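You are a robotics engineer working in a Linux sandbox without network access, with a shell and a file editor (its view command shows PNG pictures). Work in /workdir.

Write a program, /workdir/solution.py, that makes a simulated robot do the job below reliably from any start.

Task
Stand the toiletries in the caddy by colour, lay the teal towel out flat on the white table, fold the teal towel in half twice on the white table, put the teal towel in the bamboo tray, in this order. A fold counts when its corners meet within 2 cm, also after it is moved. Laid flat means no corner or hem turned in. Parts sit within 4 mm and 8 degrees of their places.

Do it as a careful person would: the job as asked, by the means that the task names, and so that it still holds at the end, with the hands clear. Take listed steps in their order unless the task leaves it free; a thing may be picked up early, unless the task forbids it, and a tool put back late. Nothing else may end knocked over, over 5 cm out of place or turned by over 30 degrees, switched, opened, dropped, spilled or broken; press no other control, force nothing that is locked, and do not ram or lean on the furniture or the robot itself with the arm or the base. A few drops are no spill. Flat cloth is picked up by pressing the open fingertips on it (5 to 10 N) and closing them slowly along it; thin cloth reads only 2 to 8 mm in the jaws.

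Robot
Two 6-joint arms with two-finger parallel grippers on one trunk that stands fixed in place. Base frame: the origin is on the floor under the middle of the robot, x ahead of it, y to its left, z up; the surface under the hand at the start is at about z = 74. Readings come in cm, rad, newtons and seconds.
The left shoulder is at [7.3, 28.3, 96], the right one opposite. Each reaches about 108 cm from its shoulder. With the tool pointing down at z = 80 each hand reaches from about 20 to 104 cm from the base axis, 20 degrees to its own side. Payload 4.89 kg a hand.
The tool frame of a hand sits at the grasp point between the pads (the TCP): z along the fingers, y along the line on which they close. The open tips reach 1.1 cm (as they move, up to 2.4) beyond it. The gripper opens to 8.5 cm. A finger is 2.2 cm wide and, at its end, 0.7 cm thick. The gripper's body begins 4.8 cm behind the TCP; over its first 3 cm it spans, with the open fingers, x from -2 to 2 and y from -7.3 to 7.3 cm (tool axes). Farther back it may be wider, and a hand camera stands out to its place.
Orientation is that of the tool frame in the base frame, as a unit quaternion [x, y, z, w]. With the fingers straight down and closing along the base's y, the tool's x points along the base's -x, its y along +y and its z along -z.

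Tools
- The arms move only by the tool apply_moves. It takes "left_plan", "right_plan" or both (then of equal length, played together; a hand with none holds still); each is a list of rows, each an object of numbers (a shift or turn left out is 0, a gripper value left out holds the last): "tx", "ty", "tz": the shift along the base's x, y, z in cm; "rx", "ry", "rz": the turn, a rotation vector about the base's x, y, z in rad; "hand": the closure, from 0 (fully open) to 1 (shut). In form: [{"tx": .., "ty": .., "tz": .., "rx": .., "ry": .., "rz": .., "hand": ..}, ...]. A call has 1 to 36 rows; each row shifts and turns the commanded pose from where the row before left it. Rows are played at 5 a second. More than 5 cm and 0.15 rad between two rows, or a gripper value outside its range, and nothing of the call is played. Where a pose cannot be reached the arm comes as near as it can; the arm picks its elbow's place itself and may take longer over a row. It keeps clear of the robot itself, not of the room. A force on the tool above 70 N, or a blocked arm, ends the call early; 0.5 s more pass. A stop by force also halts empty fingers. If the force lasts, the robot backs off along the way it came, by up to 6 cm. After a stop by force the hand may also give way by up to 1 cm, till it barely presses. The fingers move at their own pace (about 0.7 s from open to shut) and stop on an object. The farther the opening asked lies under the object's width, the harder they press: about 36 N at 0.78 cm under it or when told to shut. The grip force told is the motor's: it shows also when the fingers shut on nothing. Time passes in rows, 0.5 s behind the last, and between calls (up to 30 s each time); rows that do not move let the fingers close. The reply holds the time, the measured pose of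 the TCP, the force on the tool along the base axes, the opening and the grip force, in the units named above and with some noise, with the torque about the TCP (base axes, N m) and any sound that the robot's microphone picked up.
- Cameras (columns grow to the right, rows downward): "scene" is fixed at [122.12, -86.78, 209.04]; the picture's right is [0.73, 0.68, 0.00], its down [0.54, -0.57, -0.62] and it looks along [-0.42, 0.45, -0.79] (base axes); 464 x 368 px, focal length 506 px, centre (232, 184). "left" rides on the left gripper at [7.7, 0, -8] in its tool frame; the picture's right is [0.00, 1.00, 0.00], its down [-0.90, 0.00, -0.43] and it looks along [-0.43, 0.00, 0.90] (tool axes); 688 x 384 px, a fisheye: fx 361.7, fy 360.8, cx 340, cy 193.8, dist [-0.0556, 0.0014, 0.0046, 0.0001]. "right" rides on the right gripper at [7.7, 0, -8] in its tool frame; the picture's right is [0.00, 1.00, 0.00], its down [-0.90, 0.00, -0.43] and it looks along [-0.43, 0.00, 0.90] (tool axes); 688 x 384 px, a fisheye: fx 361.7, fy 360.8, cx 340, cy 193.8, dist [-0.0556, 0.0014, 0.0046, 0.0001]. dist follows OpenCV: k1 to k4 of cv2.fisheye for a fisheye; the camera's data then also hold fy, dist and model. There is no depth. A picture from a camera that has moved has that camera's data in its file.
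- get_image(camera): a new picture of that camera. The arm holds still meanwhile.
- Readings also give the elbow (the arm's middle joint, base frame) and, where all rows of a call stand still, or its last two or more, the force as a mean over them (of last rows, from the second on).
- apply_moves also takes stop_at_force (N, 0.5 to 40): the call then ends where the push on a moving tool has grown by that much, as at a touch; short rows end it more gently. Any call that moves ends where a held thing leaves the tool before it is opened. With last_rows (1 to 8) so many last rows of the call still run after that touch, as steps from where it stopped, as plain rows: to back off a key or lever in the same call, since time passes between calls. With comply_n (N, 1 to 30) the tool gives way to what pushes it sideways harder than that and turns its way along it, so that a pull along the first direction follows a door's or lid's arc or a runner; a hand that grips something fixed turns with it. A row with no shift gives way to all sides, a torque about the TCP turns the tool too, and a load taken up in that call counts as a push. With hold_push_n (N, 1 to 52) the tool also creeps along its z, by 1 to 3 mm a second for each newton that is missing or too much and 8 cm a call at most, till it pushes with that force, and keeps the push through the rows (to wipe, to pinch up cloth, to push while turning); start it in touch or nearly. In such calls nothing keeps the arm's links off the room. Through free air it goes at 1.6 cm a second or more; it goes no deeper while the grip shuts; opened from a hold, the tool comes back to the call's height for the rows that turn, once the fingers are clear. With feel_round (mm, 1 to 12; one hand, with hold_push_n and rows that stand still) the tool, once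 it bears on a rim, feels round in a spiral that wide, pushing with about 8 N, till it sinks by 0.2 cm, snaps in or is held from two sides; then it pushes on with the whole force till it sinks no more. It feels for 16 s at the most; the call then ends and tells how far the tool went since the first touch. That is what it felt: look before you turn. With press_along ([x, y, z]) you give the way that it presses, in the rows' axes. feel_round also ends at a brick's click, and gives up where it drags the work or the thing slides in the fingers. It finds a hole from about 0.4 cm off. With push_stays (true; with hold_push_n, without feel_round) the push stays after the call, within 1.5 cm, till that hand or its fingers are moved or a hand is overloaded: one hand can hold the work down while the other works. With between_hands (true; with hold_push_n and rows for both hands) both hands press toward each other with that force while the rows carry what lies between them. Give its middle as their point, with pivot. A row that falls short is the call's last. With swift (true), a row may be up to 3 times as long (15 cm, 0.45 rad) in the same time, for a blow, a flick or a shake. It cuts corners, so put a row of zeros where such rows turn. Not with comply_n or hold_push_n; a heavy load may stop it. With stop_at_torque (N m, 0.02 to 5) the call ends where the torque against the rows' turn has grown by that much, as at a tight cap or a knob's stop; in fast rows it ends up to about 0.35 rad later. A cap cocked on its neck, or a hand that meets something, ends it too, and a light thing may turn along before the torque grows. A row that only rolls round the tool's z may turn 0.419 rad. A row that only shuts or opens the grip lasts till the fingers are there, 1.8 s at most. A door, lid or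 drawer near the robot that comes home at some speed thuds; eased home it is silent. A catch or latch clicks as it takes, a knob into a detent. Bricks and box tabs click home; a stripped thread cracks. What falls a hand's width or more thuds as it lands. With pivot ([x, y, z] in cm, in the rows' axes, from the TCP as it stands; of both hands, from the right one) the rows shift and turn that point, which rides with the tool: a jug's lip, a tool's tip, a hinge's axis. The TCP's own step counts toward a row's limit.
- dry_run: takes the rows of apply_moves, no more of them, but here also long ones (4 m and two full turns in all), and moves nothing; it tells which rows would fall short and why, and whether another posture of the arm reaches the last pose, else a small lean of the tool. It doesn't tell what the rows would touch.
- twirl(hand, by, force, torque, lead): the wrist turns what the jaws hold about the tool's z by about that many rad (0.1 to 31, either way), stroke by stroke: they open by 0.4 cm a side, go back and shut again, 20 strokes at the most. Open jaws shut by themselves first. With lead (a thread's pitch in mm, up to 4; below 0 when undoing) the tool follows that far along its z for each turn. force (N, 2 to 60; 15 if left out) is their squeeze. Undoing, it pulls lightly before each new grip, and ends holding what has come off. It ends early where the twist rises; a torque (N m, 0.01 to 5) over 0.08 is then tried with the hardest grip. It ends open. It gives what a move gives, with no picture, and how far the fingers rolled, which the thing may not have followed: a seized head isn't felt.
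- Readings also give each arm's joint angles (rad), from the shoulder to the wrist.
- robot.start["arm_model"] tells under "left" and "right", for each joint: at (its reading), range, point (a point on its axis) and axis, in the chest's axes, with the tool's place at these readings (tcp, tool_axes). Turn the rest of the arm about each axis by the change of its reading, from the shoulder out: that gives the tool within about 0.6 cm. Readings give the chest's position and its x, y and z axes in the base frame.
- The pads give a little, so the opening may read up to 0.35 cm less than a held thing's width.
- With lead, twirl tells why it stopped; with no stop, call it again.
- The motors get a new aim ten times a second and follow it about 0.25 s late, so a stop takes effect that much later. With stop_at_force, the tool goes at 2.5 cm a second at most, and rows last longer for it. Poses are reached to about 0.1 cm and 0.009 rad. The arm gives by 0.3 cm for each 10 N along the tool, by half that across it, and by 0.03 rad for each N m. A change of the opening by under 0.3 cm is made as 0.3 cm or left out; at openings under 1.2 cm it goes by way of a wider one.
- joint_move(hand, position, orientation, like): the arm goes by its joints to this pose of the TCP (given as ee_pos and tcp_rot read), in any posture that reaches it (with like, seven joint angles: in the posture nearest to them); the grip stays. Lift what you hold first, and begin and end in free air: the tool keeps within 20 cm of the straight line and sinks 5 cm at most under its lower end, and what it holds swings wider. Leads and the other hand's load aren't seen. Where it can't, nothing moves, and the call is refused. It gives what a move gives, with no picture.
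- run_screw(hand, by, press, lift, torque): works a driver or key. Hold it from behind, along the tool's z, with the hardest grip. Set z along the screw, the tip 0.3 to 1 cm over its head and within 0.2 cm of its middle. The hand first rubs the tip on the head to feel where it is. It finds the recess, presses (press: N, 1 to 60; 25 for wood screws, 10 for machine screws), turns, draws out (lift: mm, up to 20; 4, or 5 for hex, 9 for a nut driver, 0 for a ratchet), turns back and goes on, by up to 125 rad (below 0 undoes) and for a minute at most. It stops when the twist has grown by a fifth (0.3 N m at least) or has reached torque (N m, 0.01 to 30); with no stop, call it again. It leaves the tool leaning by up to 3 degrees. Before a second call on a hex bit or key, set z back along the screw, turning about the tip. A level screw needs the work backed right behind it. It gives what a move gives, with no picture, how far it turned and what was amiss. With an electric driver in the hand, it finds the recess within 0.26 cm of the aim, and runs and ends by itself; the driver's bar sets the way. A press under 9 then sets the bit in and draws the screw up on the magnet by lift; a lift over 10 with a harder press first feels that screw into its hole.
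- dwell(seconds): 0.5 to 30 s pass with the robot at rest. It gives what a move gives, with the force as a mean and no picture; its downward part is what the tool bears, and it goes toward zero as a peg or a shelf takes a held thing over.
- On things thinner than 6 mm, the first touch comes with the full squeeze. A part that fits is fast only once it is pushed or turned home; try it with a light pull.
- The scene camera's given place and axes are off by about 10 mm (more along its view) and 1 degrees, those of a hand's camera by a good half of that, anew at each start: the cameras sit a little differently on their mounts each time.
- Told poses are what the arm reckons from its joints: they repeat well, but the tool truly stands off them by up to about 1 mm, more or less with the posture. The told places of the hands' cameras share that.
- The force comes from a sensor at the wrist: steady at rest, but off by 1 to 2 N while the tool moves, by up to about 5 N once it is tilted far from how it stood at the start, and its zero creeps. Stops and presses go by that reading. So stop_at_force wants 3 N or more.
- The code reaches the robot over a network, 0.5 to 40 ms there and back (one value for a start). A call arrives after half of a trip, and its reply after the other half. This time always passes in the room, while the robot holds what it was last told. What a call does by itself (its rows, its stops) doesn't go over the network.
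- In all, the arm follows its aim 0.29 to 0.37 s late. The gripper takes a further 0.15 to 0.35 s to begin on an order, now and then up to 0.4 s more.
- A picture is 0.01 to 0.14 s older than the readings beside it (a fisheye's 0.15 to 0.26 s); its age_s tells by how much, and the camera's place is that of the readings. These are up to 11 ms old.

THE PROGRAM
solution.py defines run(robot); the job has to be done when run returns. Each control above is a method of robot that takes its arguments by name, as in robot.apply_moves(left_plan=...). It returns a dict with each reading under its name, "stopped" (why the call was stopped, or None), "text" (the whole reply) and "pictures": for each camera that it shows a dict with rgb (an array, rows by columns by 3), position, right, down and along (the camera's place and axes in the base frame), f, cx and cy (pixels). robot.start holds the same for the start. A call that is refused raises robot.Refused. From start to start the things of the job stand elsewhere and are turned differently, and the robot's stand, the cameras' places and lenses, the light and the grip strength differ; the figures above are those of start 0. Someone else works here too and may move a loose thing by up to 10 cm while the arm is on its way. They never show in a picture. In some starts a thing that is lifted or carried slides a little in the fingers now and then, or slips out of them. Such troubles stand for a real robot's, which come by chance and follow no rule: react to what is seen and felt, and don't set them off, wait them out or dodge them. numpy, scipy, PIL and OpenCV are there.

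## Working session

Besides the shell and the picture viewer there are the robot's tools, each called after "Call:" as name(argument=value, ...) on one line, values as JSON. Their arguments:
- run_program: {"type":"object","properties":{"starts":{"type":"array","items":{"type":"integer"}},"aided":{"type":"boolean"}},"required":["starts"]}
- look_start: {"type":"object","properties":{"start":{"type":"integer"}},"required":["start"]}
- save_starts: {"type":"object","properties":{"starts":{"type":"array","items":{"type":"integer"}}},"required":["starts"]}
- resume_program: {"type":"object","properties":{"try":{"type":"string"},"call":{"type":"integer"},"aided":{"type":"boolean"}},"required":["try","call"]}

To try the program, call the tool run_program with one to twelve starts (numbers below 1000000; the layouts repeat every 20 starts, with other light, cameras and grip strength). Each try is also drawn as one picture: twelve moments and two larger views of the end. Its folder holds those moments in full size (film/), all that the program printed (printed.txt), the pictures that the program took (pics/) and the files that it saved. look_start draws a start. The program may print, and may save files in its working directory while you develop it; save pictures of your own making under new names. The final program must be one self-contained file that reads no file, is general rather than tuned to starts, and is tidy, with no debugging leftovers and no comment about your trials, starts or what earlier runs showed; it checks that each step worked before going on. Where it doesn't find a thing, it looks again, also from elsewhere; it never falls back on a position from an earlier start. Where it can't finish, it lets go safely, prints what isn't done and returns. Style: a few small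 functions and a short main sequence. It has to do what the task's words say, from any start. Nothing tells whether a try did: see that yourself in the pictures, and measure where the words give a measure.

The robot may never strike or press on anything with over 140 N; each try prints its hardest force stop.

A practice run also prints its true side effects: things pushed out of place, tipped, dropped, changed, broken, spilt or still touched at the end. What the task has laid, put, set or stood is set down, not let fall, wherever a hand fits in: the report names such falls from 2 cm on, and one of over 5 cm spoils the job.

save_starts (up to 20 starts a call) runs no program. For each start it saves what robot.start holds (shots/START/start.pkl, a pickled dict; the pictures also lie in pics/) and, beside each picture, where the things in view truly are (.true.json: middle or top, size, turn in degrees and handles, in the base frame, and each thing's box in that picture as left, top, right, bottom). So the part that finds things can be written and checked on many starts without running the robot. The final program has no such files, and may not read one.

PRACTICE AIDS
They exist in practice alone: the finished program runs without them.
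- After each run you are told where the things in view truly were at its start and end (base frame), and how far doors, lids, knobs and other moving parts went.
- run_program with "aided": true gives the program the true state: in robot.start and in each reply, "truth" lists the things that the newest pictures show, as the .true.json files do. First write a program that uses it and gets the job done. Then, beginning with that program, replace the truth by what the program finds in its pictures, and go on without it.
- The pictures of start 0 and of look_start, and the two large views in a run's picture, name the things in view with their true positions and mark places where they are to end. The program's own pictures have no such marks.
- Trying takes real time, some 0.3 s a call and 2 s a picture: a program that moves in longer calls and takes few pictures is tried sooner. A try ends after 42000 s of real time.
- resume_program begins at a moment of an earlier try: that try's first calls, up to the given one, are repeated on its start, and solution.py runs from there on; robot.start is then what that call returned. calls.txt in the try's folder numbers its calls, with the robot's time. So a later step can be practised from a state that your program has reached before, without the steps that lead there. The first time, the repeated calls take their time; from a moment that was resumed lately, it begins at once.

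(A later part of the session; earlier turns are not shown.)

View /workdir/dev/sc0.png

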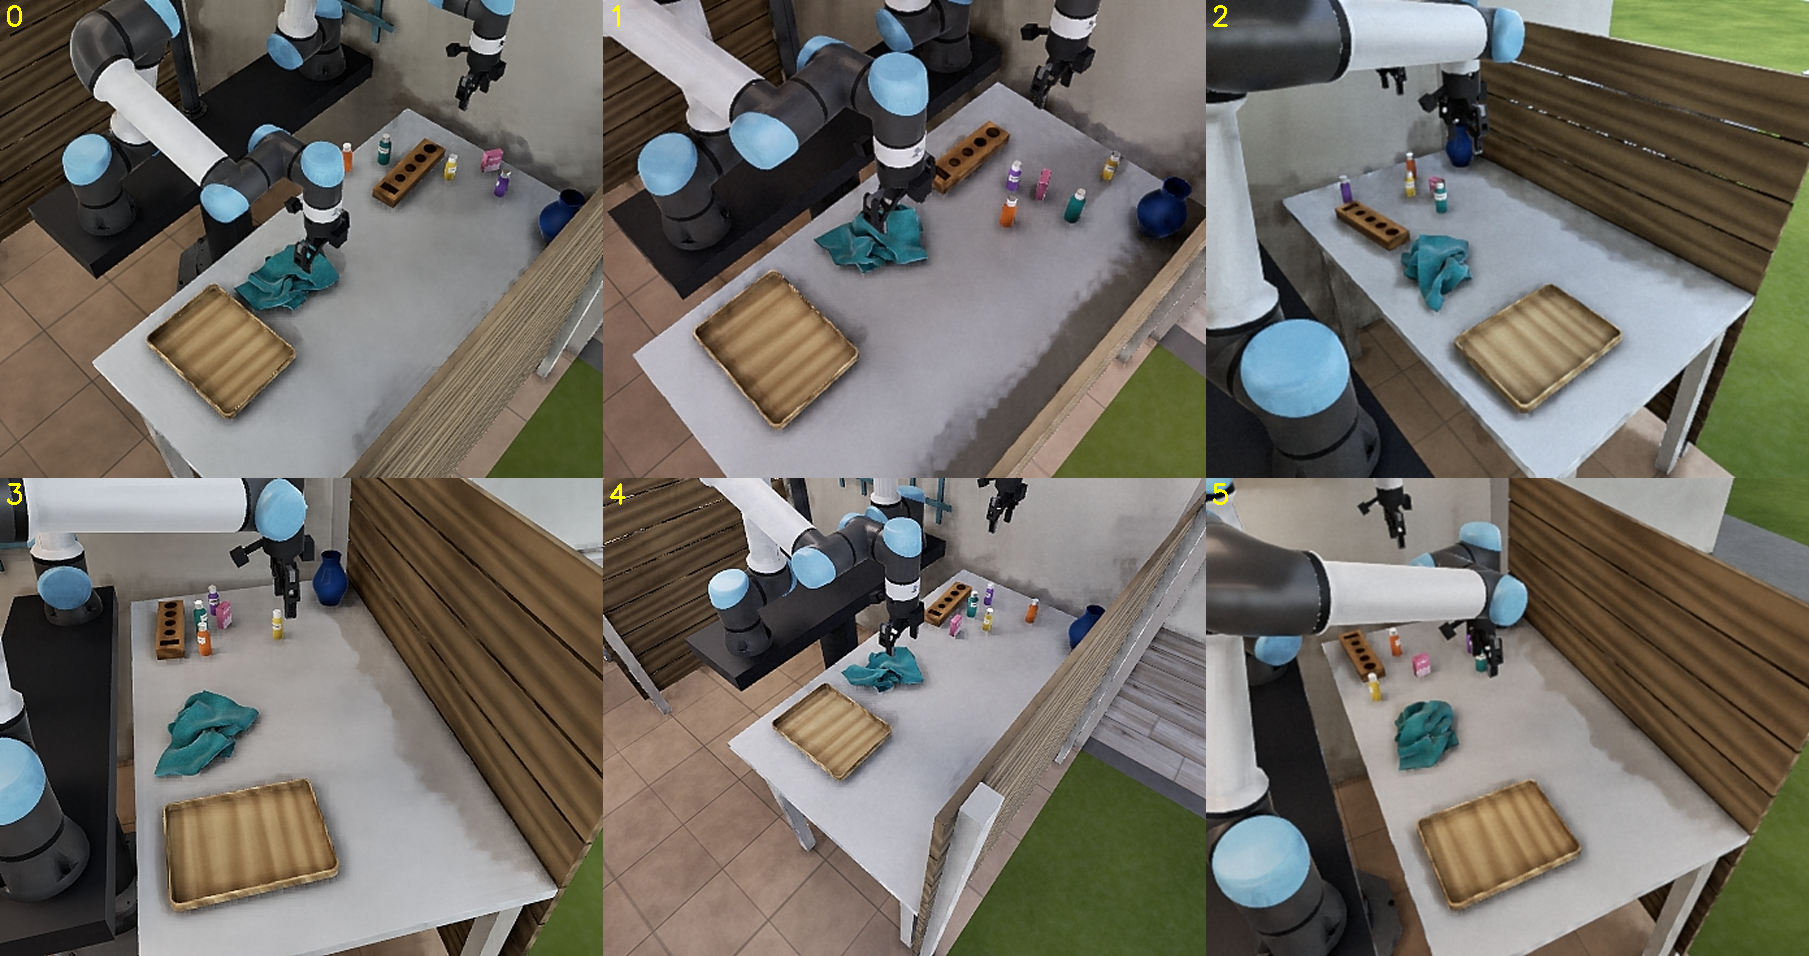

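View /workdir/dev/sc1.png

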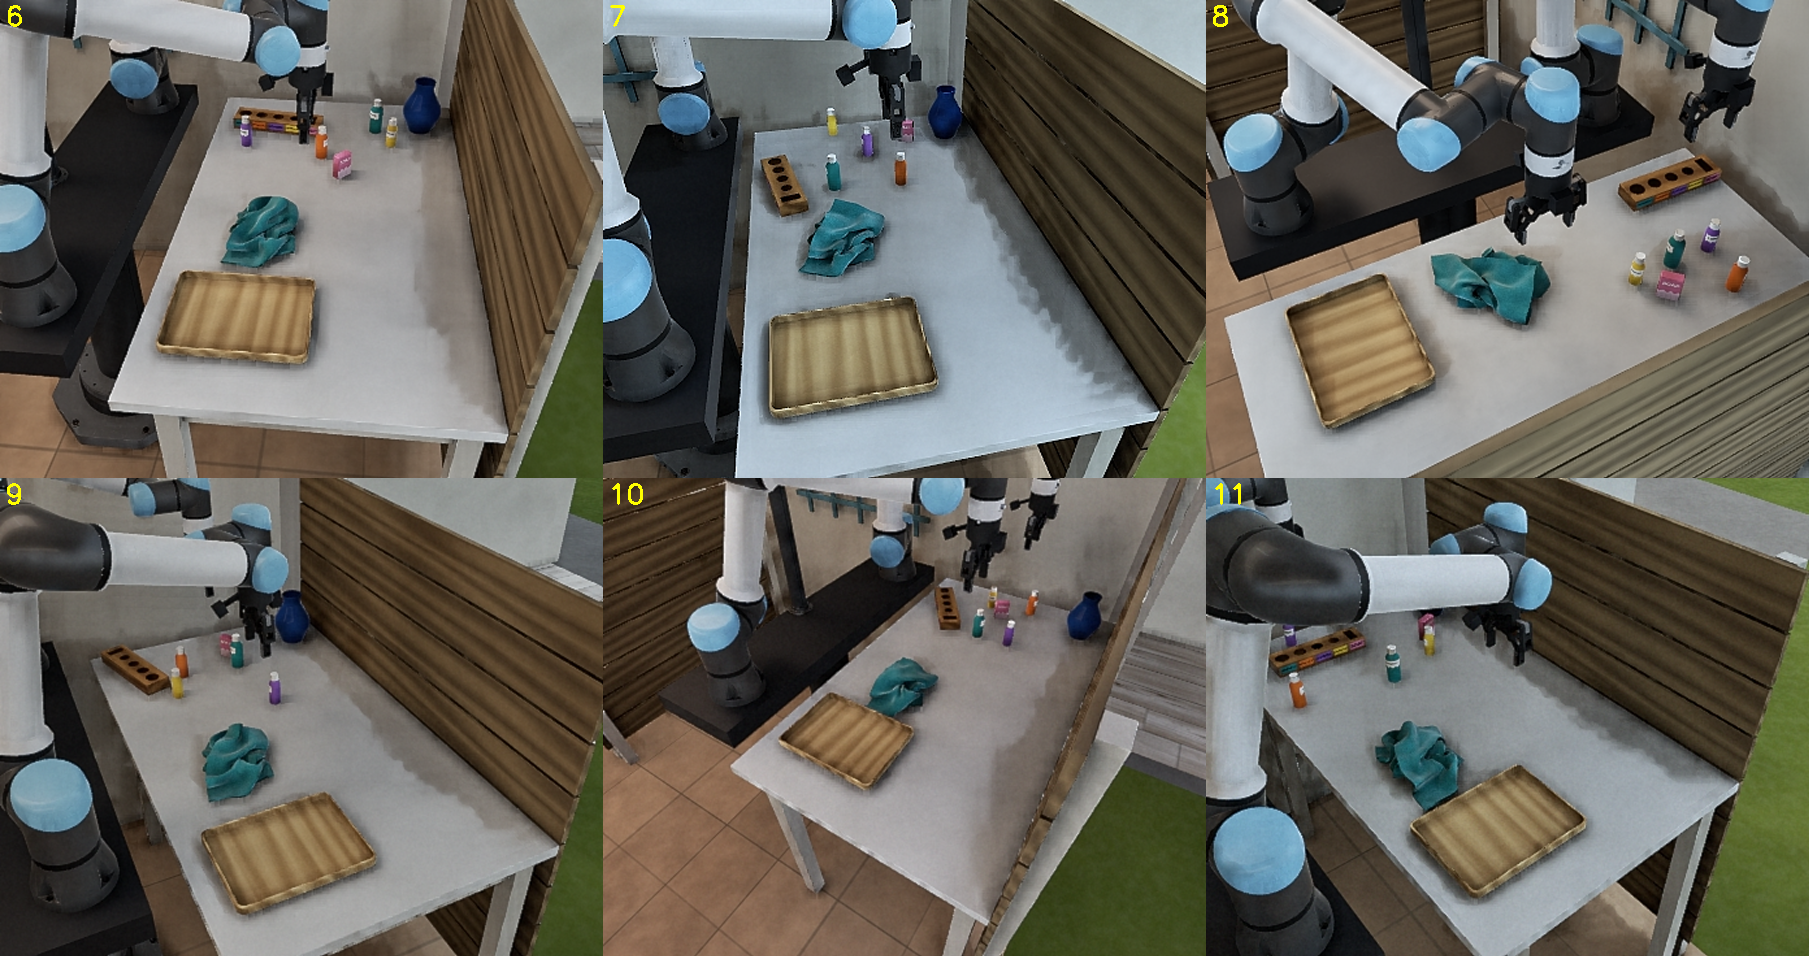

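View /workdir/dev/sc2.png

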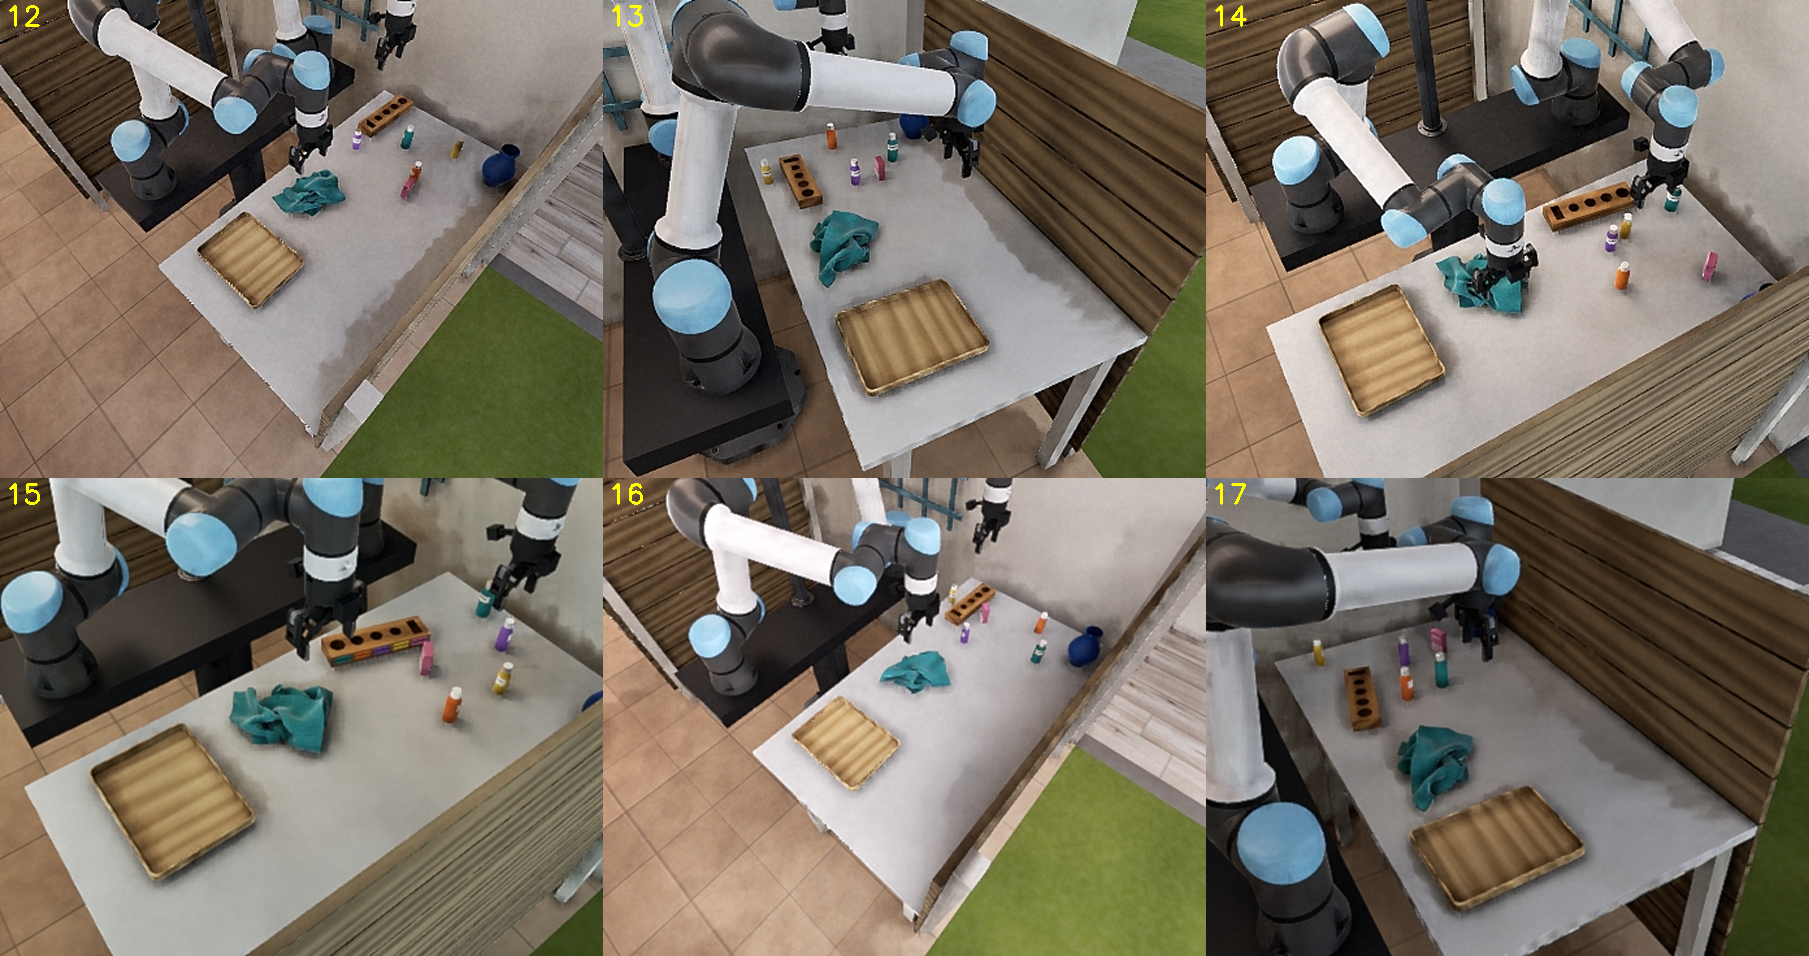

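```bash
cd /workdir && python3 -c "
import json,pickle
for i in range(20):
    s=pickle.load(open(f'shots/{i}/start.pkl','rb'))
    print('---',i,s['left_ee_pos'],s['right_ee_pos'],s['pictures']['scene']['position'],s['pictures']['scene']['f'], s['chest position'])
    for t in json.load(open(f'shots/{i}/pics/000_scene.true.json'))['things']:
        if t['name']=='teal towel': print('  towel',t['centre'],t['own_corners'],t['top_z'],t['lies_open'])
        elif 'top' in t and 'tray' in t['name']: pass
        else: print('  ',t['name'][:9],*(t.get('centre') or t.get('top')),'|',*t['size'],'|',t['yaw'],t.get('tilt') or '')
"
```

```text
--- 0 [63.74, 33.89, 104.0] [66.32, -24.92, 99.07] [122.12 -86.78 209.04] 505.5 [-0.01, 0.01, 96.0]
   caddy 53.5 26.5 75.8 | 25.6 7.2 3.6 | -87.0 
   shampoo m 44.2 26.5 79.0 | 3.6 3.6 10.0 | -8.0 
   shower ge 38.0 17.0 78.6 | 3.2 3.2 9.2 | -147.0 
   lotion mi 75.9 38.1 78.4 | 3.0 3.0 8.8 | -94.0 
   after-sun 61.9 33.8 78.2 | 2.8 2.8 8.4 | 87.0 
   wrapped s 68.6 44.4 77.3 | 2.2 4.8 6.6 | 148.0 
  towel [53.4, -20.9, 76.0] [[47.6, -11.0, 74.5], [45.4, -21.9, 74.6], [45.0, -33.8, 74.7], [49.4, -13.0, 79.0]] 79.2 0.28
   white tab 70.0 -10.0 74.0 | 118.0 68.0 | -90.0 
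   bamboo tr 55.0 -47.5 75.2 | 22.0 29.0 2.4 | -90.0 
   round vas 95.0 35.0 81.6 | 11.0 10.8 15.2 | -90.0 
--- 1 [51.79, 21.51, 106.95] [51.48, -22.02, 107.7] [ 92.8  -62.99 186.53] 431.1 [0.0, -0.01, 96.0]
   caddy 34.2 19.7 75.8 | 25.6 7.2 3.6 | -91.0 
   shampoo m 64.4 23.7 79.0 | 3.6 3.6 10.0 | 173.0 
   shower ge 54.0 11.5 78.6 | 3.2 3.2 9.2 | -138.0 
   lotion mi 48.0 21.2 78.4 | 3.0 3.0 8.8 | 62.0 
   after-sun 63.2 41.1 78.2 | 2.8 2.8 8.4 | 49.0 
   wrapped s 54.4 24.6 77.3 | 2.2 4.8 6.6 | 26.0 
  towel [36.4, -13.0, 75.9] [[33.9, -2.1, 74.5], [28.9, -11.0, 74.5], [25.1, -24.7, 74.6], [38.5, -4.5, 80.1]] 80.1 0.29
   white tab 55.0 -10.0 74.0 | 118.0 68.0 | -90.0 
   round vas 80.0 35.0 81.6 | 11.0 10.8 15.2 | -90.0 
   bamboo tr 40.0 -47.5 75.2 | 22.0 29.0 2.4 | -90.0 
--- 2 [67.57, 42.3, 105.17] [54.58, -12.36, 108.23] [ 2.0000e-02 -8.9420e+01  1.4686e+02] 355.6 [0.0, 0.02, 96.0]
   caddy 44.2 20.3 75.8 | 25.6 7.2 3.6 | 98.0 
   shampoo m 65.4 16.1 79.0 | 3.6 3.6 10.0 | -45.0 
   shower ge 70.0 40.9 78.6 | 3.2 3.2 9.2 | 157.0 
   lotion mi 46.0 39.8 78.4 | 3.0 3.0 8.8 | 160.0 
   after-sun 63.5 31.2 78.2 | 2.8 2.8 8.4 | -31.0 
   wrapped s 69.6 24.4 77.3 | 2.2 4.8 6.6 | 23.0 
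  towel [48.5, -7.3, 76.1] [[44.6, 4.2, 74.6], [40.4, -5.2, 74.6], [39.0, -21.0, 74.3], [48.9, 1.2, 80.0]] 80.0 0.27
   white tab 65.0 -5.0 74.0 | 118.0 68.0 | -90.0 
   round vas 90.0 40.0 81.6 | 11.0 10.8 15.2 | -90.0 
--- 3 [60.06, 38.07, 105.36] [54.78, -11.69, 105.3] [  35.6  -102.27  156.8 ] 413.0 [-0.01, -0.02, 96.0]
   caddy 31.3 33.1 75.8 | 25.6 7.2 3.6 | -94.0 
   shampoo m 39.9 31.1 79.0 | 3.6 3.6 10.0 | 78.0 
   shower ge 39.6 21.0 78.6 | 3.2 3.2 9.2 | -76.0 
   lotion mi 44.7 41.4 78.4 | 3.0 3.0 8.8 | 16.0 
   after-sun 60.2 23.8 78.2 | 2.8 2.8 8.4 | -50.0 
   wrapped s 46.5 34.1 77.3 | 2.2 4.8 6.6 | 143.0 
  towel [36.4, -10.7, 76.0] [[33.3, 0.6, 74.5], [28.5, -8.8, 74.7], [24.1, -21.8, 74.7], [37.1, -2.4, 79.8]] 79.8 0.3
   white tab 55.0 -5.0 74.0 | 118.0 68.0 | -90.0 
   round vas 80.0 40.0 81.6 | 11.0 10.8 15.2 | -90.0 
--- 4 [54.62, 26.13, 109.43] [60.19, -27.87, 100.13] [108.38 -86.93 165.29] 298.1 [0.01, 0.01, 96.0]
   caddy 41.0 23.0 75.8 | 25.6 7.2 3.6 | -84.0 
   shampoo m 50.6 24.9 79.0 | 3.6 3.6 10.0 | 84.0 
   shower ge 69.5 36.3 78.6 | 3.2 3.2 9.2 | -133.0 
   lotion mi 51.5 35.2 78.4 | 3.0 3.0 8.8 | -39.0 
   after-sun 59.5 21.6 78.2 | 2.8 2.8 8.4 | -32.0 
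   wrapped s 51.9 12.2 77.3 | 2.2 4.8 6.6 | -174.0 
  towel [47.0, -18.6, 76.1] [[42.8, -7.1, 74.6], [38.8, -16.7, 74.7], [35.0, -29.1, 74.3], [47.4, -10.4, 80.0]] 80.0 0.28
   white tab 65.0 -10.0 74.0 | 118.0 68.0 | -90.0 
   bamboo tr 50.0 -47.5 75.2 | 22.0 29.0 2.4 | -90.0 
--- 5 [53.43, 50.53, 107.72] [55.25, -9.44, 99.91] [ 19.76 -91.67 158.8 ] 365.5 [-0.01, -0.02, 96.01]
   caddy 35.0 43.9 75.8 | 25.6 7.2 3.6 | 94.0 
   shampoo m 67.6 22.5 79.0 | 3.6 3.6 10.0 | 2.0 
   shower ge 46.1 42.3 78.6 | 3.2 3.2 9.2 | 76.0 
   lotion mi 68.8 33.3 78.4 | 3.0 3.0 8.8 | 47.0 
   after-sun 34.2 21.8 78.2 | 2.8 2.8 8.4 | -118.0 
   wrapped s 50.1 28.1 77.3 | 2.2 4.8 6.6 | -76.0 
  towel [42.5, 1.6, 76.1] [[38.6, 12.2, 74.6], [34.6, 2.1, 74.4], [31.9, -9.2, 74.7], [44.8, 8.0, 78.4]] 80.7 0.28
   white tab 60.0 0.0 74.0 | 118.0 68.0 | -90.0 
   bamboo tr 45.0 -37.5 75.2 | 22.0 29.0 2.4 | -90.0 
   round vas 85.0 45.0 81.6 | 11.0 10.8 15.2 | -90.0 
--- 6 [55.6, 34.26, 108.66] [55.51, -7.9, 101.65] [  65.28 -130.03  170.18] 498.7 [0.01, 0.0, 95.98]
   caddy 43.4 41.5 75.8 | 25.6 7.2 3.6 | -6.0 
   shampoo m 71.9 42.3 79.0 | 3.6 3.6 10.0 | -62.0 
   shower ge 57.1 26.4 78.6 | 3.2 3.2 9.2 | 105.0 
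   lotion mi 35.6 30.7 78.4 | 3.0 3.0 8.8 | -48.0 
   after-sun 76.3 34.6 78.2 | 2.8 2.8 8.4 | -32.0 
   wrapped s 63.1 17.7 77.3 | 2.2 4.8 6.6 | 137.0 
  towel [46.4, -9.3, 76.2] [[40.9, 0.5, 74.6], [38.8, -10.2, 74.5], [37.9, -21.4, 74.6], [47.3, -2.7, 79.8]] 81.2 0.26
   white tab 60.0 0.0 74.0 | 118.0 68.0 | -90.0 
   bamboo tr 45.0 -37.5 75.2 | 22.0 29.0 2.4 | -90.0 
   round vas 85.0 45.0 81.6 | 11.0 10.8 15.2 | -90.0 
--- 7 [56.47, 33.4, 101.02] [53.74, -15.9, 107.49] [  37.73 -106.06  152.69] 397.6 [0.01, 0.01, 96.01]
   caddy 29.0 18.0 75.8 | 25.6 7.2 3.6 | -79.0 
   shampoo m 42.7 16.0 79.0 | 3.6 3.6 10.0 | -145.0 
   shower ge 60.9 14.6 78.6 | 3.2 3.2 9.2 | 176.0 
   lotion mi 54.1 32.6 78.4 | 3.0 3.0 8.8 | -131.0 
   after-sun 45.1 48.3 78.2 | 2.8 2.8 8.4 | -141.0 
   wrapped s 67.1 38.8 77.3 | 2.2 4.8 6.6 | -115.0 
  towel [42.8, -8.0, 76.1] [[38.9, 2.6, 74.6], [35.0, -7.4, 74.5], [31.5, -17.1, 74.5], [41.9, 0.3, 80.9]] 80.9 0.27
   white tab 55.0 -5.0 74.0 | 118.0 68.0 | -90.0 
   round vas 80.0 40.0 81.6 | 11.0 10.8 15.2 | -90.0 
   bamboo tr 40.0 -42.5 75.2 | 22.0 29.0 2.4 | -90.0 
--- 8 [53.07, 34.51, 108.13] [55.99, -2.49, 101.73] [118.29 -42.81 179.79] 479.0 [-0.01, 0.01, 95.99]
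   caddy 35.8 46.2 75.8 | 25.6 7.2 3.6 | 89.0 
   shampoo m 56.0 31.4 79.0 | 3.6 3.6 10.0 | -55.0 
   shower ge 67.6 39.0 78.6 | 3.2 3.2 9.2 | 170.0 
   lotion mi 56.3 41.3 78.4 | 3.0 3.0 8.8 | 75.0 
   after-sun 56.5 21.2 78.2 | 2.8 2.8 8.4 | 27.0 
   wrapped s 62.9 25.0 77.3 | 2.2 4.8 6.6 | 135.0 
  towel [43.8, -6.0, 75.9] [[42.8, 5.7, 74.6], [36.5, -2.3, 74.8], [29.7, -15.5, 74.4], [46.7, 2.1, 79.3]] 79.3 0.3
   white tab 60.0 0.0 74.0 | 118.0 68.0 | -90.0 
   round vas 85.0 45.0 81.6 | 11.0 10.8 15.2 | -90.0 
--- 9 [55.31, 26.27, 100.54] [54.68, -12.34, 101.89] [   8.02 -134.44  169.23] 505.5 [-0.01, 0.0, 96.0]
   caddy 35.2 35.1 75.8 | 25.6 7.2 3.6 | 106.0 
   shampoo m 63.5 26.8 79.0 | 3.6 3.6 10.0 | -115.0 
   shower ge 47.3 28.2 78.6 | 3.2 3.2 9.2 | -176.0 
   lotion mi 65.3 3.9 78.4 | 3.0 3.0 8.8 | -140.0 
   after-sun 42.8 18.2 78.2 | 2.8 2.8 8.4 | -154.0 
   wrapped s 63.3 33.5 77.3 | 2.2 4.8 6.6 | -149.0 
  towel [46.4, -16.4, 76.1] [[43.0, -6.1, 74.5], [38.8, -16.0, 74.4], [35.8, -27.0, 74.7], [47.7, -9.1, 79.5]] 81.7 0.27
   white tab 60.0 -10.0 74.0 | 118.0 68.0 | -90.0 
   round vas 85.0 35.0 81.6 | 11.0 10.8 15.2 | -90.0 
--- 10 [56.04, 46.58, 101.1] [56.04, -0.93, 107.54] [ 88.36 -91.06 154.64] 303.3 [0.0, -0.01, 96.01]
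   caddy 32.8 34.5 75.8 | 25.6 7.2 3.6 | -57.0 
   shampoo m 49.3 25.9 79.0 | 3.6 3.6 10.0 | 122.0 
   shower ge 60.6 50.1 78.6 | 3.2 3.2 9.2 | 114.0 
   lotion mi 60.3 26.2 78.4 | 3.0 3.0 8.8 | 161.0 
   after-sun 46.0 46.9 78.2 | 2.8 2.8 8.4 | -12.0 
   wrapped s 51.9 41.5 77.3 | 2.2 4.8 6.6 | 118.0 
  towel [41.7, -12.1, 76.2] [[33.9, -3.4, 74.5], [34.6, -14.9, 74.3], [37.7, -26.2, 76.3], [36.6, -3.6, 78.3]] 79.2 0.28
   white tab 55.0 0.0 74.0 | 118.0 68.0 | -90.0 
   round vas 80.0 45.0 81.6 | 11.0 10.8 15.2 | -90.0 
--- 11 [45.33, 32.95, 101.5] [66.02, -24.26, 101.14] [  -7.35 -112.93  173.49] 505.5 [0.01, -0.0, 95.99]
   caddy 51.3 38.1 75.8 | 25.6 7.2 3.6 | -1.0 
   shampoo m 61.9 16.0 79.0 | 3.6 3.6 10.0 | -43.0 
   shower ge 37.5 20.9 78.6 | 3.2 3.2 9.2 | 82.0 
   lotion mi 48.3 48.9 78.4 | 3.0 3.0 8.8 | -52.0 
   after-sun 76.3 20.7 78.2 | 2.8 2.8 8.4 | -132.0 
   wrapped s 80.5 28.3 77.3 | 2.2 4.8 6.6 | 108.0 
  towel [49.0, -15.5, 76.2] [[43.5, -5.3, 74.5], [41.3, -16.5, 74.4], [41.2, -29.1, 74.6], [47.7, -8.2, 76.8]] 80.2 0.28
   white tab 65.0 -5.0 74.0 | 118.0 68.0 | -90.0 
   bamboo tr 50.0 -42.5 75.2 | 22.0 29.0 2.4 | -90.0 
--- 12 [47.43, 29.86, 109.84] [54.37, -13.41, 103.84] [103.5  -65.27 178.42] 284.9 [0.02, 0.02, 95.98]
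   caddy 41.6 44.9 75.8 | 25.6 7.2 3.6 | -94.0 
   shampoo m 56.9 37.8 79.0 | 3.6 3.6 10.0 | -107.0 
   shower ge 69.2 25.2 78.6 | 3.2 3.2 9.2 | -72.0 
   lotion mi 43.2 24.3 78.4 | 3.0 3.0 8.8 | 14.0 
   after-sun 73.5 46.3 78.2 | 2.8 2.8 8.4 | -161.0 
   wrapped s 71.0 18.6 77.3 | 2.2 4.8 6.6 | -175.0 
  towel [47.2, -4.0, 76.2] [[43.4, 6.6, 74.6], [39.3, -4.0, 74.4], [37.2, -15.6, 74.6], [48.4, 4.4, 78.3]] 80.8 0.28
   white tab 65.0 0.0 74.0 | 118.0 68.0 | -90.0 
   bamboo tr 50.0 -37.5 75.2 | 22.0 29.0 2.4 | -90.0 
--- 13 [55.74, 29.1, 102.9] [68.34, -22.84, 99.47] [  16.54 -103.89  159.24] 349.0 [0.03, -0.0, 96.01]
   caddy 37.6 19.9 75.8 | 25.6 7.2 3.6 | 90.0 
   shampoo m 70.8 22.2 79.0 | 3.6 3.6 10.0 | -5.0 
   shower ge 54.2 38.2 78.6 | 3.2 3.2 9.2 | 139.0 
   lotion mi 54.2 13.8 78.4 | 3.0 3.0 8.8 | 4.0 
   after-sun 28.5 25.1 78.2 | 2.8 2.8 8.4 | 3.0 
   wrapped s 62.9 14.2 77.3 | 2.2 4.8 6.6 | -7.0 
  towel [41.0, -12.7, 76.1] [[37.1, -1.3, 74.6], [32.9, -10.7, 74.6], [32.2, -26.5, 74.3], [41.3, -4.1, 80.0]] 80.0 0.27
   white tab 60.0 -10.0 74.0 | 118.0 68.0 | -90.0 
   round vas 85.0 35.0 81.6 | 11.0 10.8 15.2 | -90.0 
   bamboo tr 45.0 -47.5 75.2 | 22.0 29.0 2.4 | -90.0 
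--- 14 [60.19, 26.91, 100.84] [63.32, -14.99, 98.95] [132.36 -53.32 216.15] 505.5 [0.0, -0.01, 96.01]
   caddy 38.6 25.8 75.8 | 25.6 7.2 3.6 | -98.0 
   shampoo m 49.2 46.4 79.0 | 3.6 3.6 10.0 | 36.0 
   shower ge 63.6 18.8 78.6 | 3.2 3.2 9.2 | -164.0 
   lotion mi 52.3 23.4 78.4 | 3.0 3.0 8.8 | 63.0 
   after-sun 50.7 29.2 78.2 | 2.8 2.8 8.4 | -147.0 
   wrapped s 71.9 40.4 77.3 | 2.2 4.8 6.6 | -139.0 
  towel [46.5, -10.5, 76.0] [[44.8, 0.8, 74.5], [38.9, -7.9, 74.7], [33.7, -19.9, 74.4], [48.7, -2.3, 80.0]] 80.0 0.28
   white tab 65.0 -5.0 74.0 | 118.0 68.0 | -90.0 
   round vas 90.0 40.0 81.6 | 11.0 10.8 15.2 | -90.0 
   bamboo tr 50.0 -42.5 75.2 | 22.0 29.0 2.4 | -90.0 
--- 15 [61.19, 34.28, 101.02] [55.49, -8.28, 107.88] [112.4  -55.25 176.99] 464.3 [0.01, -0.01, 96.0]
   caddy 35.9 23.6 75.8 | 25.6 7.2 3.6 | 73.0 
   shampoo m 43.0 54.0 79.0 | 3.6 3.6 10.0 | -27.0 
   shower ge 62.9 21.8 78.6 | 3.2 3.2 9.2 | 152.0 
   lotion mi 54.5 48.1 78.4 | 3.0 3.0 8.8 | 148.0 
   after-sun 63.9 36.9 78.2 | 2.8 2.8 8.4 | -28.0 
   wrapped s 48.6 28.1 77.3 | 2.2 4.8 6.6 | -134.0 
  towel [42.4, -7.0, 76.1] [[43.0, 4.2, 74.3], [34.8, -3.6, 74.7], [28.5, -12.4, 74.3], [45.7, 0.1, 79.7]] 79.8 0.27
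   white tab 60.0 0.0 74.0 | 118.0 68.0 | -90.0 
   round vas 85.0 45.0 81.6 | 11.0 10.8 15.2 | -90.0 
--- 16 [47.98, 39.14, 108.91] [55.83, -4.66, 106.71] [102.38 -63.62 177.06] 283.5 [-0.03, -0.01, 95.99]
   caddy 41.8 47.5 75.8 | 25.6 7.2 3.6 | -91.0 
   shampoo m 77.9 39.7 79.0 | 3.6 3.6 10.0 | 52.0 
   shower ge 70.7 54.0 78.6 | 3.2 3.2 9.2 | 146.0 
   lotion mi 51.6 29.8 78.4 | 3.0 3.0 8.8 | -58.0 
   after-sun 33.8 45.5 78.2 | 2.8 2.8 8.4 | 17.0 
   wrapped s 50.2 45.2 77.3 | 2.2 4.8 6.6 | 47.0 
  towel [49.8, 5.5, 76.3] [[45.8, 17.0, 74.5], [41.6, 7.5, 74.6], [41.2, -7.9, 74.9], [50.1, 14.2, 79.8]] 79.8 0.26
   white tab 65.0 5.0 74.0 | 118.0 68.0 | -90.0 
   bamboo tr 50.0 -32.5 75.2 | 22.0 29.0 2.4 | -90.0 
--- 17 [53.95, 41.07, 98.98] [54.32, -13.6, 105.79] [   0.21 -119.26  170.72] 505.5 [-0.0, 0.0, 96.0]
   caddy 39.9 25.9 75.8 | 25.6 7.2 3.6 | 76.0 
   shampoo m 62.0 23.1 79.0 | 3.6 3.6 10.0 | 150.0 
   shower ge 51.2 21.9 78.6 | 3.2 3.2 9.2 | 76.0 
   lotion mi 57.8 39.2 78.4 | 3.0 3.0 8.8 | 145.0 
   after-sun 36.5 51.5 78.2 | 2.8 2.8 8.4 | 94.0 
   wrapped s 69.8 41.1 77.3 | 2.2 4.8 6.6 | -163.0 
  towel [45.8, -7.4, 76.1] [[41.9, 4.0, 74.6], [37.6, -5.4, 74.6], [36.6, -21.0, 74.3], [45.8, 1.1, 80.1]] 80.1 0.28
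   white tab 60.0 0.0 74.0 | 118.0 68.0 | -90.0 
   round vas 85.0 45.0 81.6 | 11.0 10.8 15.2 | -90.0 
   bamboo tr 45.0 -37.5 75.2 | 22.0 29.0 2.4 | -90.0 
--- 18 [49.66, 35.41, 109.51] [59.39, -19.32, 100.33] [104.95  46.29 186.71] 474.7 [-0.0, 0.01, 95.99]
   caddy 45.3 37.3 75.8 | 25.6 7.2 3.6 | 89.0 
   shampoo m 63.8 43.8 79.0 | 3.6 3.6 10.0 | -124.0 
   shower ge 62.3 27.2 78.6 | 3.2 3.2 9.2 | 53.0 
   lotion mi 68.7 8.4 78.4 | 3.0 3.0 8.8 | -4.0 
   after-sun 41.3 17.1 78.2 | 2.8 2.8 8.4 | 111.0 
   wrapped s 74.8 24.5 77.3 | 2.2 4.8 6.6 | -31.0 
  towel [49.2, -9.2, 76.1] [[43.7, 0.8, 74.5], [41.0, -10.1, 74.5], [40.0, -21.0, 74.6], [45.9, -1.0, 79.2]] 80.0 0.28
   white tab 65.0 -5.0 74.0 | 118.0 68.0 | -90.0 
   bamboo tr 50.0 -42.5 75.2 | 22.0 29.0 2.4 | -90.0 
--- 19 [62.79, 34.29, 110.63] [50.86, -23.53, 106.33] [ 82.7  -81.48 181.11] 300.8 [0.01, -0.01, 95.98]
   caddy 36.2 18.3 75.8 | 25.6 7.2 3.6 | 101.0 
   shampoo m 67.4 18.5 79.0 | 3.6 3.6 10.0 | 14.0 
   shower ge 33.1 35.6 78.6 | 3.2 3.2 9.2 | 6.0 
   lotion mi 38.4 42.8 78.4 | 3.0 3.0 8.8 | 138.0 
   after-sun 70.0 11.6 78.2 | 2.8 2.8 8.4 | -110.0 
   wrapped s 48.5 31.6 77.3 | 2.2 4.8 6.6 | -83.0 
  towel [41.1, -14.2, 76.1] [[38.1, -2.3, 74.6], [33.4, -11.2, 74.7], [27.9, -25.6, 74.3], [42.5, -6.1, 80.1]] 80.1 0.28
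   white tab 60.0 -10.0 74.0 | 118.0 68.0 | -90.0 
   round vas 85.0 35.0 81.6 | 11.0 10.8 15.2 | -90.0 
   bamboo tr 45.0 -47.5 75.2 | 22.0 29.0 2.4 | -90.0 
```

```bash
cd /workdir && cat > dev/base0.py <<'EOF'
import numpy as np, cv2, time
from scipy.spatial.transform import Rotation as Rot

DOWN = Rot.from_quat([0, 1, 0, 0])

def ori(yaw=0.0, pitch=0.0):
    return Rot.from_euler('z', yaw) * Rot.from_euler('y', pitch) * DOWN

class Bot:
    def __init__(s, robot):
        s.r = robot; s.last = robot.start
        s.pos = {h: np.array(robot.start[h + '_ee_pos'], float) for h in ('left', 'right')}
        s.rot = {h: Rot.from_quat(robot.start[h + '_tcp_rot']) for h in ('left', 'right')}
    def move(s, step=4.5, turn=0.14, **kw):
        tg = {h: kw.pop(h) for h in ('left', 'right') if h in kw}
        n = 1
        d = {}
        for h, t in tg.items():
            p = np.array(t[0], float); R = t[1] if len(t) > 1 and t[1] is not None else s.rot[h]
            dp = p - s.pos[h]; dr = (R * s.rot[h].inv()).as_rotvec()
            d[h] = (dp, dr, t[2] if len(t) > 2 else None, p, R)
            n = max(n, int(np.ceil(np.linalg.norm(dp) / step)), int(np.ceil(np.linalg.norm(dr) / turn)))
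        left = n
        while left:
            k = min(left, 36); left -= k
            plans = {}
            for h, (dp, dr, g, p, R) in d.items():
                row = dict(zip(('tx', 'ty', 'tz', 'rx', 'ry', 'rz'), map(float, np.r_[dp, dr] / n)))
                if g is not None: row['hand'] = float(g)
                plans[h + '_plan'] = [row] * k
            s.last = s.r.apply_moves(**plans, **kw)
        for h in d: s.pos[h] = d[h][3]; s.rot[h] = d[h][4]
        return s.last
EOF
cat dev/base0.py > solution.py && cat >> solution.py <<'EOF'

def run(robot):
    b = Bot(robot)
    T = {t['name']: t for t in robot.start['truth']} if isinstance(robot.start['truth'], list) else None
    print(type(robot.start['truth']), robot.start['truth'])
    c = np.array(T['caddy']['centre']); w = np.array(T['teal towel']['centre'])
    t0 = time.time()
    r = b.move(left=([c[0]-3, c[1], 100], ori(0, 0.44)), right=([w[0]-3, w[1], 98], ori(0, 0.44)))
    print(r['text'], list(r['pictures']), time.time()-t0, r.keys())
    r = robot.get_image(camera='left'); print(r['text'], list(r['pictures']), time.time()-t0)
    robot.get_image(camera='right')
    r = b.move(left=([c[0]-3, c[1], 90], ori(0, 0.44)), right=([w[0]-3, w[1], 88], ori(0, 0.44)))
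    robot.get_image(camera='left'); robot.get_image(camera='right')
    r = b.move(left=([c[0]-12, c[1], 90], ori(0, -0.2)), right=([w[0]+5, w[1], 90], ori(0, 0.0)))
    robot.get_image(camera='left'); robot.get_image(camera='right')
    print(r['text'], time.time()-t0)
EOF
```

```text
(no output)
```

Call:
run_program(starts=[0], aided=true)

```text
start 0: the program ran to its end; ended at 5 s after 9 calls; force stops 0; side effects: none; picture: runs/003_start0/film.png
truly, at the start (base frame, cm): caddy middle [53.5, 26.5, 75.8], turned -87.0 degrees; shampoo miniature middle [44.2, 26.5, 79.0], turned -8.0 degrees; shower gel miniature middle [38.0, 17.0, 78.6], turned -147.0 degrees; lotion miniature middle [75.9, 38.1, 78.4], turned -94.0 degrees; after-sun miniature middle [61.9, 33.8, 78.2], turned 87.0 degrees; wrapped soap middle [68.6, 44.4, 77.3], turned 148.0 degrees; teal towel middle [53.4, -20.9, 76.0], its own corners [[47.6, -11.0, 74.5], [45.4, -21.9, 74.6], [45.0, -33.8, 74.7], [49.4, -13.0, 79.0]], 28% lying open; white table top [70.0, -10.0, 74.0], turned -90.0 degrees; bamboo tray top [55.0, -47.5, 74.5], turned -90.0 degrees; bamboo tray middle [55.0, -47.5, 75.2], turned -90.0 degrees; round vase middle [95.0, 35.0, 81.6], turned -90.0 degrees
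truly, at the end (base frame, cm): caddy middle [53.5, 26.5, 75.8], turned -87.0 degrees; shampoo miniature middle [44.2, 26.5, 79.0], turned -8.0 degrees; shower gel miniature middle [38.0, 17.0, 78.6], turned -147.0 degrees; lotion miniature middle [75.9, 38.1, 78.4], turned -94.0 degrees; after-sun miniature middle [61.9, 33.8, 78.2], turned 87.0 degrees; wrapped soap middle [68.6, 44.4, 77.3], turned 148.0 degrees; teal towel middle [53.4, -20.9, 76.0], its own corners [[47.6, -11.0, 74.5], [45.4, -21.9, 74.6], [45.0, -33.8, 74.7], [49.4, -13.0, 79.0]], 28% lying open; white table top [70.0, -10.0, 74.0], turned -90.0 degrees; bamboo tray top [55.0, -47.5, 74.5], turned -90.0 degrees; bamboo tray middle [55.0, -47.5, 75.2], turned -90.0 degrees
yaw': -90.0}, {'name': 'bamboo tray', 'centre': [55.0, -47.5, 75.2], 'size': [22.0, 29.0, 2.4], 'yaw': -90.0, 'tilt': 0, 'foot_top_z': [74.0, 76.4]}, {'name': 'round vase', 'centre': [95.0, 35.0, 81.6], 'size': [11.0, 10.8, 15.2], 'yaw': -90.0, 'tilt': 0, 'foot_top_z': [74.0, 89.2]}]
time: 1.5
left_ee_pos: [50.52, 26.55, 100.01]
left_tcp_rot: [0.0, 0.976, 0.001, -0.216]
left_force: [-0.8, 1.7, 1.1]
left_ft_torque: [-0.22, -0.15, 0.13]
left_gripper_width: 8.53
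left_grip_force: 0.2
left_joint angles: [0.038, 0.206, 0.0, 1.66, 1.429, 1.557, 0.035]
left_elbow: [14.7, 41.0, 137.58]
right_ee_pos: [50.4, -20.84, 97.98]
right_tcp_rot: [0.0, 0.976, 0.002, -0.217]
right_force: [-0.2, -0.5, 0.5]
right_ft_torque: [0.04, -0.09, -0.05]
right_gripper_width: 8.53
right_grip_force: 0.0
right_joint angles: [0.138, 0.262, 0.0, 1.646, 1.473, 1.51, 0.124]
right_elbow: [16.79, -39.81, 137.11]
left joints allow a turn about the tool's z of: [2.967, -2.967]
right joints allow a turn about the tool's z of: [2.793, -3.142]
chest position: [-0.01, 0.02, 96.0]
chest axes: [[1.0, 0.0, 0.0], [0.0, 1.0, -0.0001], [0.0, 0.0001, 1.0]] [] 1.0732994079589844 dict_keys(['stopped', 'text', 'time', 'left_ee_pos', 'left_tcp_rot', 'left_force', 'left_ft_torque', 'left_gripper_width', 'left_grip_force', 'left_joint angles', 'left_elbow', 'right_ee_pos', 'right_tcp_rot', 'right_force', 'right_ft_torque', 'right_gripper_width', 'right_grip_force', 'right_joint angles', 'right_elbow', "left joints allow a turn about the tool's z of", "right joints allow a turn about the tool's z of", 'chest position', 'chest axes', 'truth', 'pictures'])
taken ['left'] 2.3249611854553223
time: 5.4
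left_ee_pos: [41.5, 26.5, 90.02]
left_tcp_rot: [0.0, 0.995, -0.001, 0.099]
left_force: [0.7, -0.9, -0.2]
left_ft_torque: [0.11, 0.07, 0.02]
left_gripper_width: 8.53
left_grip_force: 0.0
left_joint angles: [0.066, -0.175, 0.0, 2.473, 2.498, 1.581, 0.065]
left_elbow: [-1.41, 41.81, 137.89]
right_ee_pos: [58.39, -20.87, 90.01]
right_tcp_rot: [0.0, 1.0, -0.001, -0.002]
right_force: [-0.6, -0.2, -0.4]
right_ft_torque: [0.02, -0.09, 0.0]
right_gripper_width: 8.53
right_grip_force: 0.1
right_joint angles: [0.145, 0.304, 0.0, 1.873, 2.173, 1.573, 0.145]
right_elbow: [18.5, -39.48, 136.51]
left joints allow a turn about the tool's z of: [2.967, -2.967]
right joints allow a turn about the tool's z of: [2.793, -3.142]
chest position: [-0.01, 0.01, 96.0]
chest axes: [[1.0, 0.0, 0.0], [0.0, 1.0, 0.0], [0.0, 0.0, 1.0]] 8.463017702102661
```

```bash
cd /workdir && ls -R runs/003_start0 && cat runs/003_start0/calls.txt | cut -c1-200 && head -c 1500 runs/003_start0/printed.txt; cat > dev/mont.py <<'EOF'
import sys, cv2, numpy as np, os
def mont(files, out, cols=2, scale=1.0, label=True):
    ims=[]
    for f in files:
        im=cv2.imread(f) if isinstance(f,str) else f
        if scale!=1: im=cv2.resize(im,None,fx=scale,fy=scale,interpolation=cv2.INTER_AREA if scale<1 else cv2.INTER_CUBIC)
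        if label and isinstance(f,str):
            cv2.putText(im,os.path.basename(f)[:-4],(3,14),0,0.5,(0,0,0),3); cv2.putText(im,os.path.basename(f)[:-4],(3,14),0,0.5,(0,255,255),1)
        ims.append(im)
    H=max(i.shape[0] for i in ims); W=max(i.shape[1] for i in ims)
    rows=(len(ims)+cols-1)//cols
    M=np.zeros((rows*H,cols*W,3),np.uint8)
    for k,i in enumerate(ims): M[k//cols*H:k//cols*H+i.shape[0],k%cols*W:k%cols*W+i.shape[1]]=i
    cv2.imwrite(out,M)
if __name__=='__main__':
    mont(sys.argv[4:],sys.argv[1],int(sys.argv[2]),float(sys.argv[3]))
EOF
python3 dev/mont.py dev/m.png 2 1 $(ls runs/003_start0/pics/*.png | grep -v 000_)
```

```text
runs/003_start0:
calls.txt
film
film.png
pics
printed.txt
solution.py

runs/003_start0/film:
00_0s.png
01_0s.png
02_0s.png
03_5s.png
04_5s.png
05_5s.png
06_5s.png
07_5s.png
08_5s.png
09_5s.png
10_5s.png
11_5s.png

runs/003_start0/pics:
000_left.json
000_left.png
000_right.json
000_right.png
000_scene.json
000_scene.png
002_left.json
002_left.png
003_right.json
003_right.png
005_left.json
005_left.png
006_right.json
006_right.png
009_left.json
009_left.png
010_right.json
010_right.png
1 1.5 s apply_moves
2 1.5 s get_image
3 1.5 s get_image
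4 2.8 s apply_moves
5 2.8 s get_image
6 2.8 s get_image
7 5.4 s apply_moves
8 5.4 s get_image
9 5.4 s get_image
<class 'list'> [{'name': 'caddy', 'centre': [53.5, 26.5, 75.8], 'size': [25.6, 7.2, 3.6], 'yaw': -87.0, 'tilt': 0, 'foot_top_z': [74.0, 77.6]}, {'name': 'shampoo miniature', 'centre': [44.2, 26.5, 79.0], 'size': [3.6, 3.6, 10.0], 'yaw': -8.0, 'tilt': 0, 'foot_top_z': [74.0, 84.0]}, {'name': 'shower gel miniature', 'centre': [38.0, 17.0, 78.6], 'size': [3.2, 3.2, 9.2], 'yaw': -147.0, 'tilt': 0, 'foot_top_z': [74.0, 83.2]}, {'name': 'lotion miniature', 'centre': [75.9, 38.1, 78.4], 'size': [3.0, 3.0, 8.8], 'yaw': -94.0, 'tilt': 0, 'foot_top_z': [74.0, 82.8]}, {'name': 'after-sun miniature', 'centre': [61.9, 33.8, 78.2], 'size': [2.8, 2.8, 8.4], 'yaw': 87.0, 'tilt': 0, 'foot_top_z': [74.0, 82.4]}, {'name': 'wrapped soap', 'centre': [68.6, 44.4, 77.3], 'size': [2.2, 4.8, 6.6], 'yaw': 148.0, 'tilt': 0, 'foot_top_z': [74.0, 80.6]}, {'name': 'teal towel', 'centre': [53.4, -20.9, 76.0], 'corners': [[62.3, -14.1, 75.2], [47.6, -11.0, 74.5], [45.0, -33.8, 74.7], [53.5, -34.4, 74.3]], 'top_z': 79.2, 'own_corners': [[47.6, -11.0, 74.5], [45.4, -21.9, 74.6], [45.0, -33.8, 74.7], [49.4, -13.0, 79.0]], 'lies_open': 0.28}, {'name': 'white table', 'top': [70.0, -10.0, 74.0], 'size': [118.0, 68.0], 'yaw': -90.0}, {'name': 'bamboo tray', 'top': [55.0, -47.5, 74.5], 'size': [20.6, 27.6], 'yaw': -90.0}, {'name': 'bamboo tray', 'centre': [55.0, -47.5, 75.2], 'size': [22.0, 29.0, 2.4], 'yaw': -90.0, 'tilt': 0, 'foot_top_z': [74.0, 76.4]}, {'name': 'round vase', 'centre': [95.0, 35.0, 81.6], 'size':
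```

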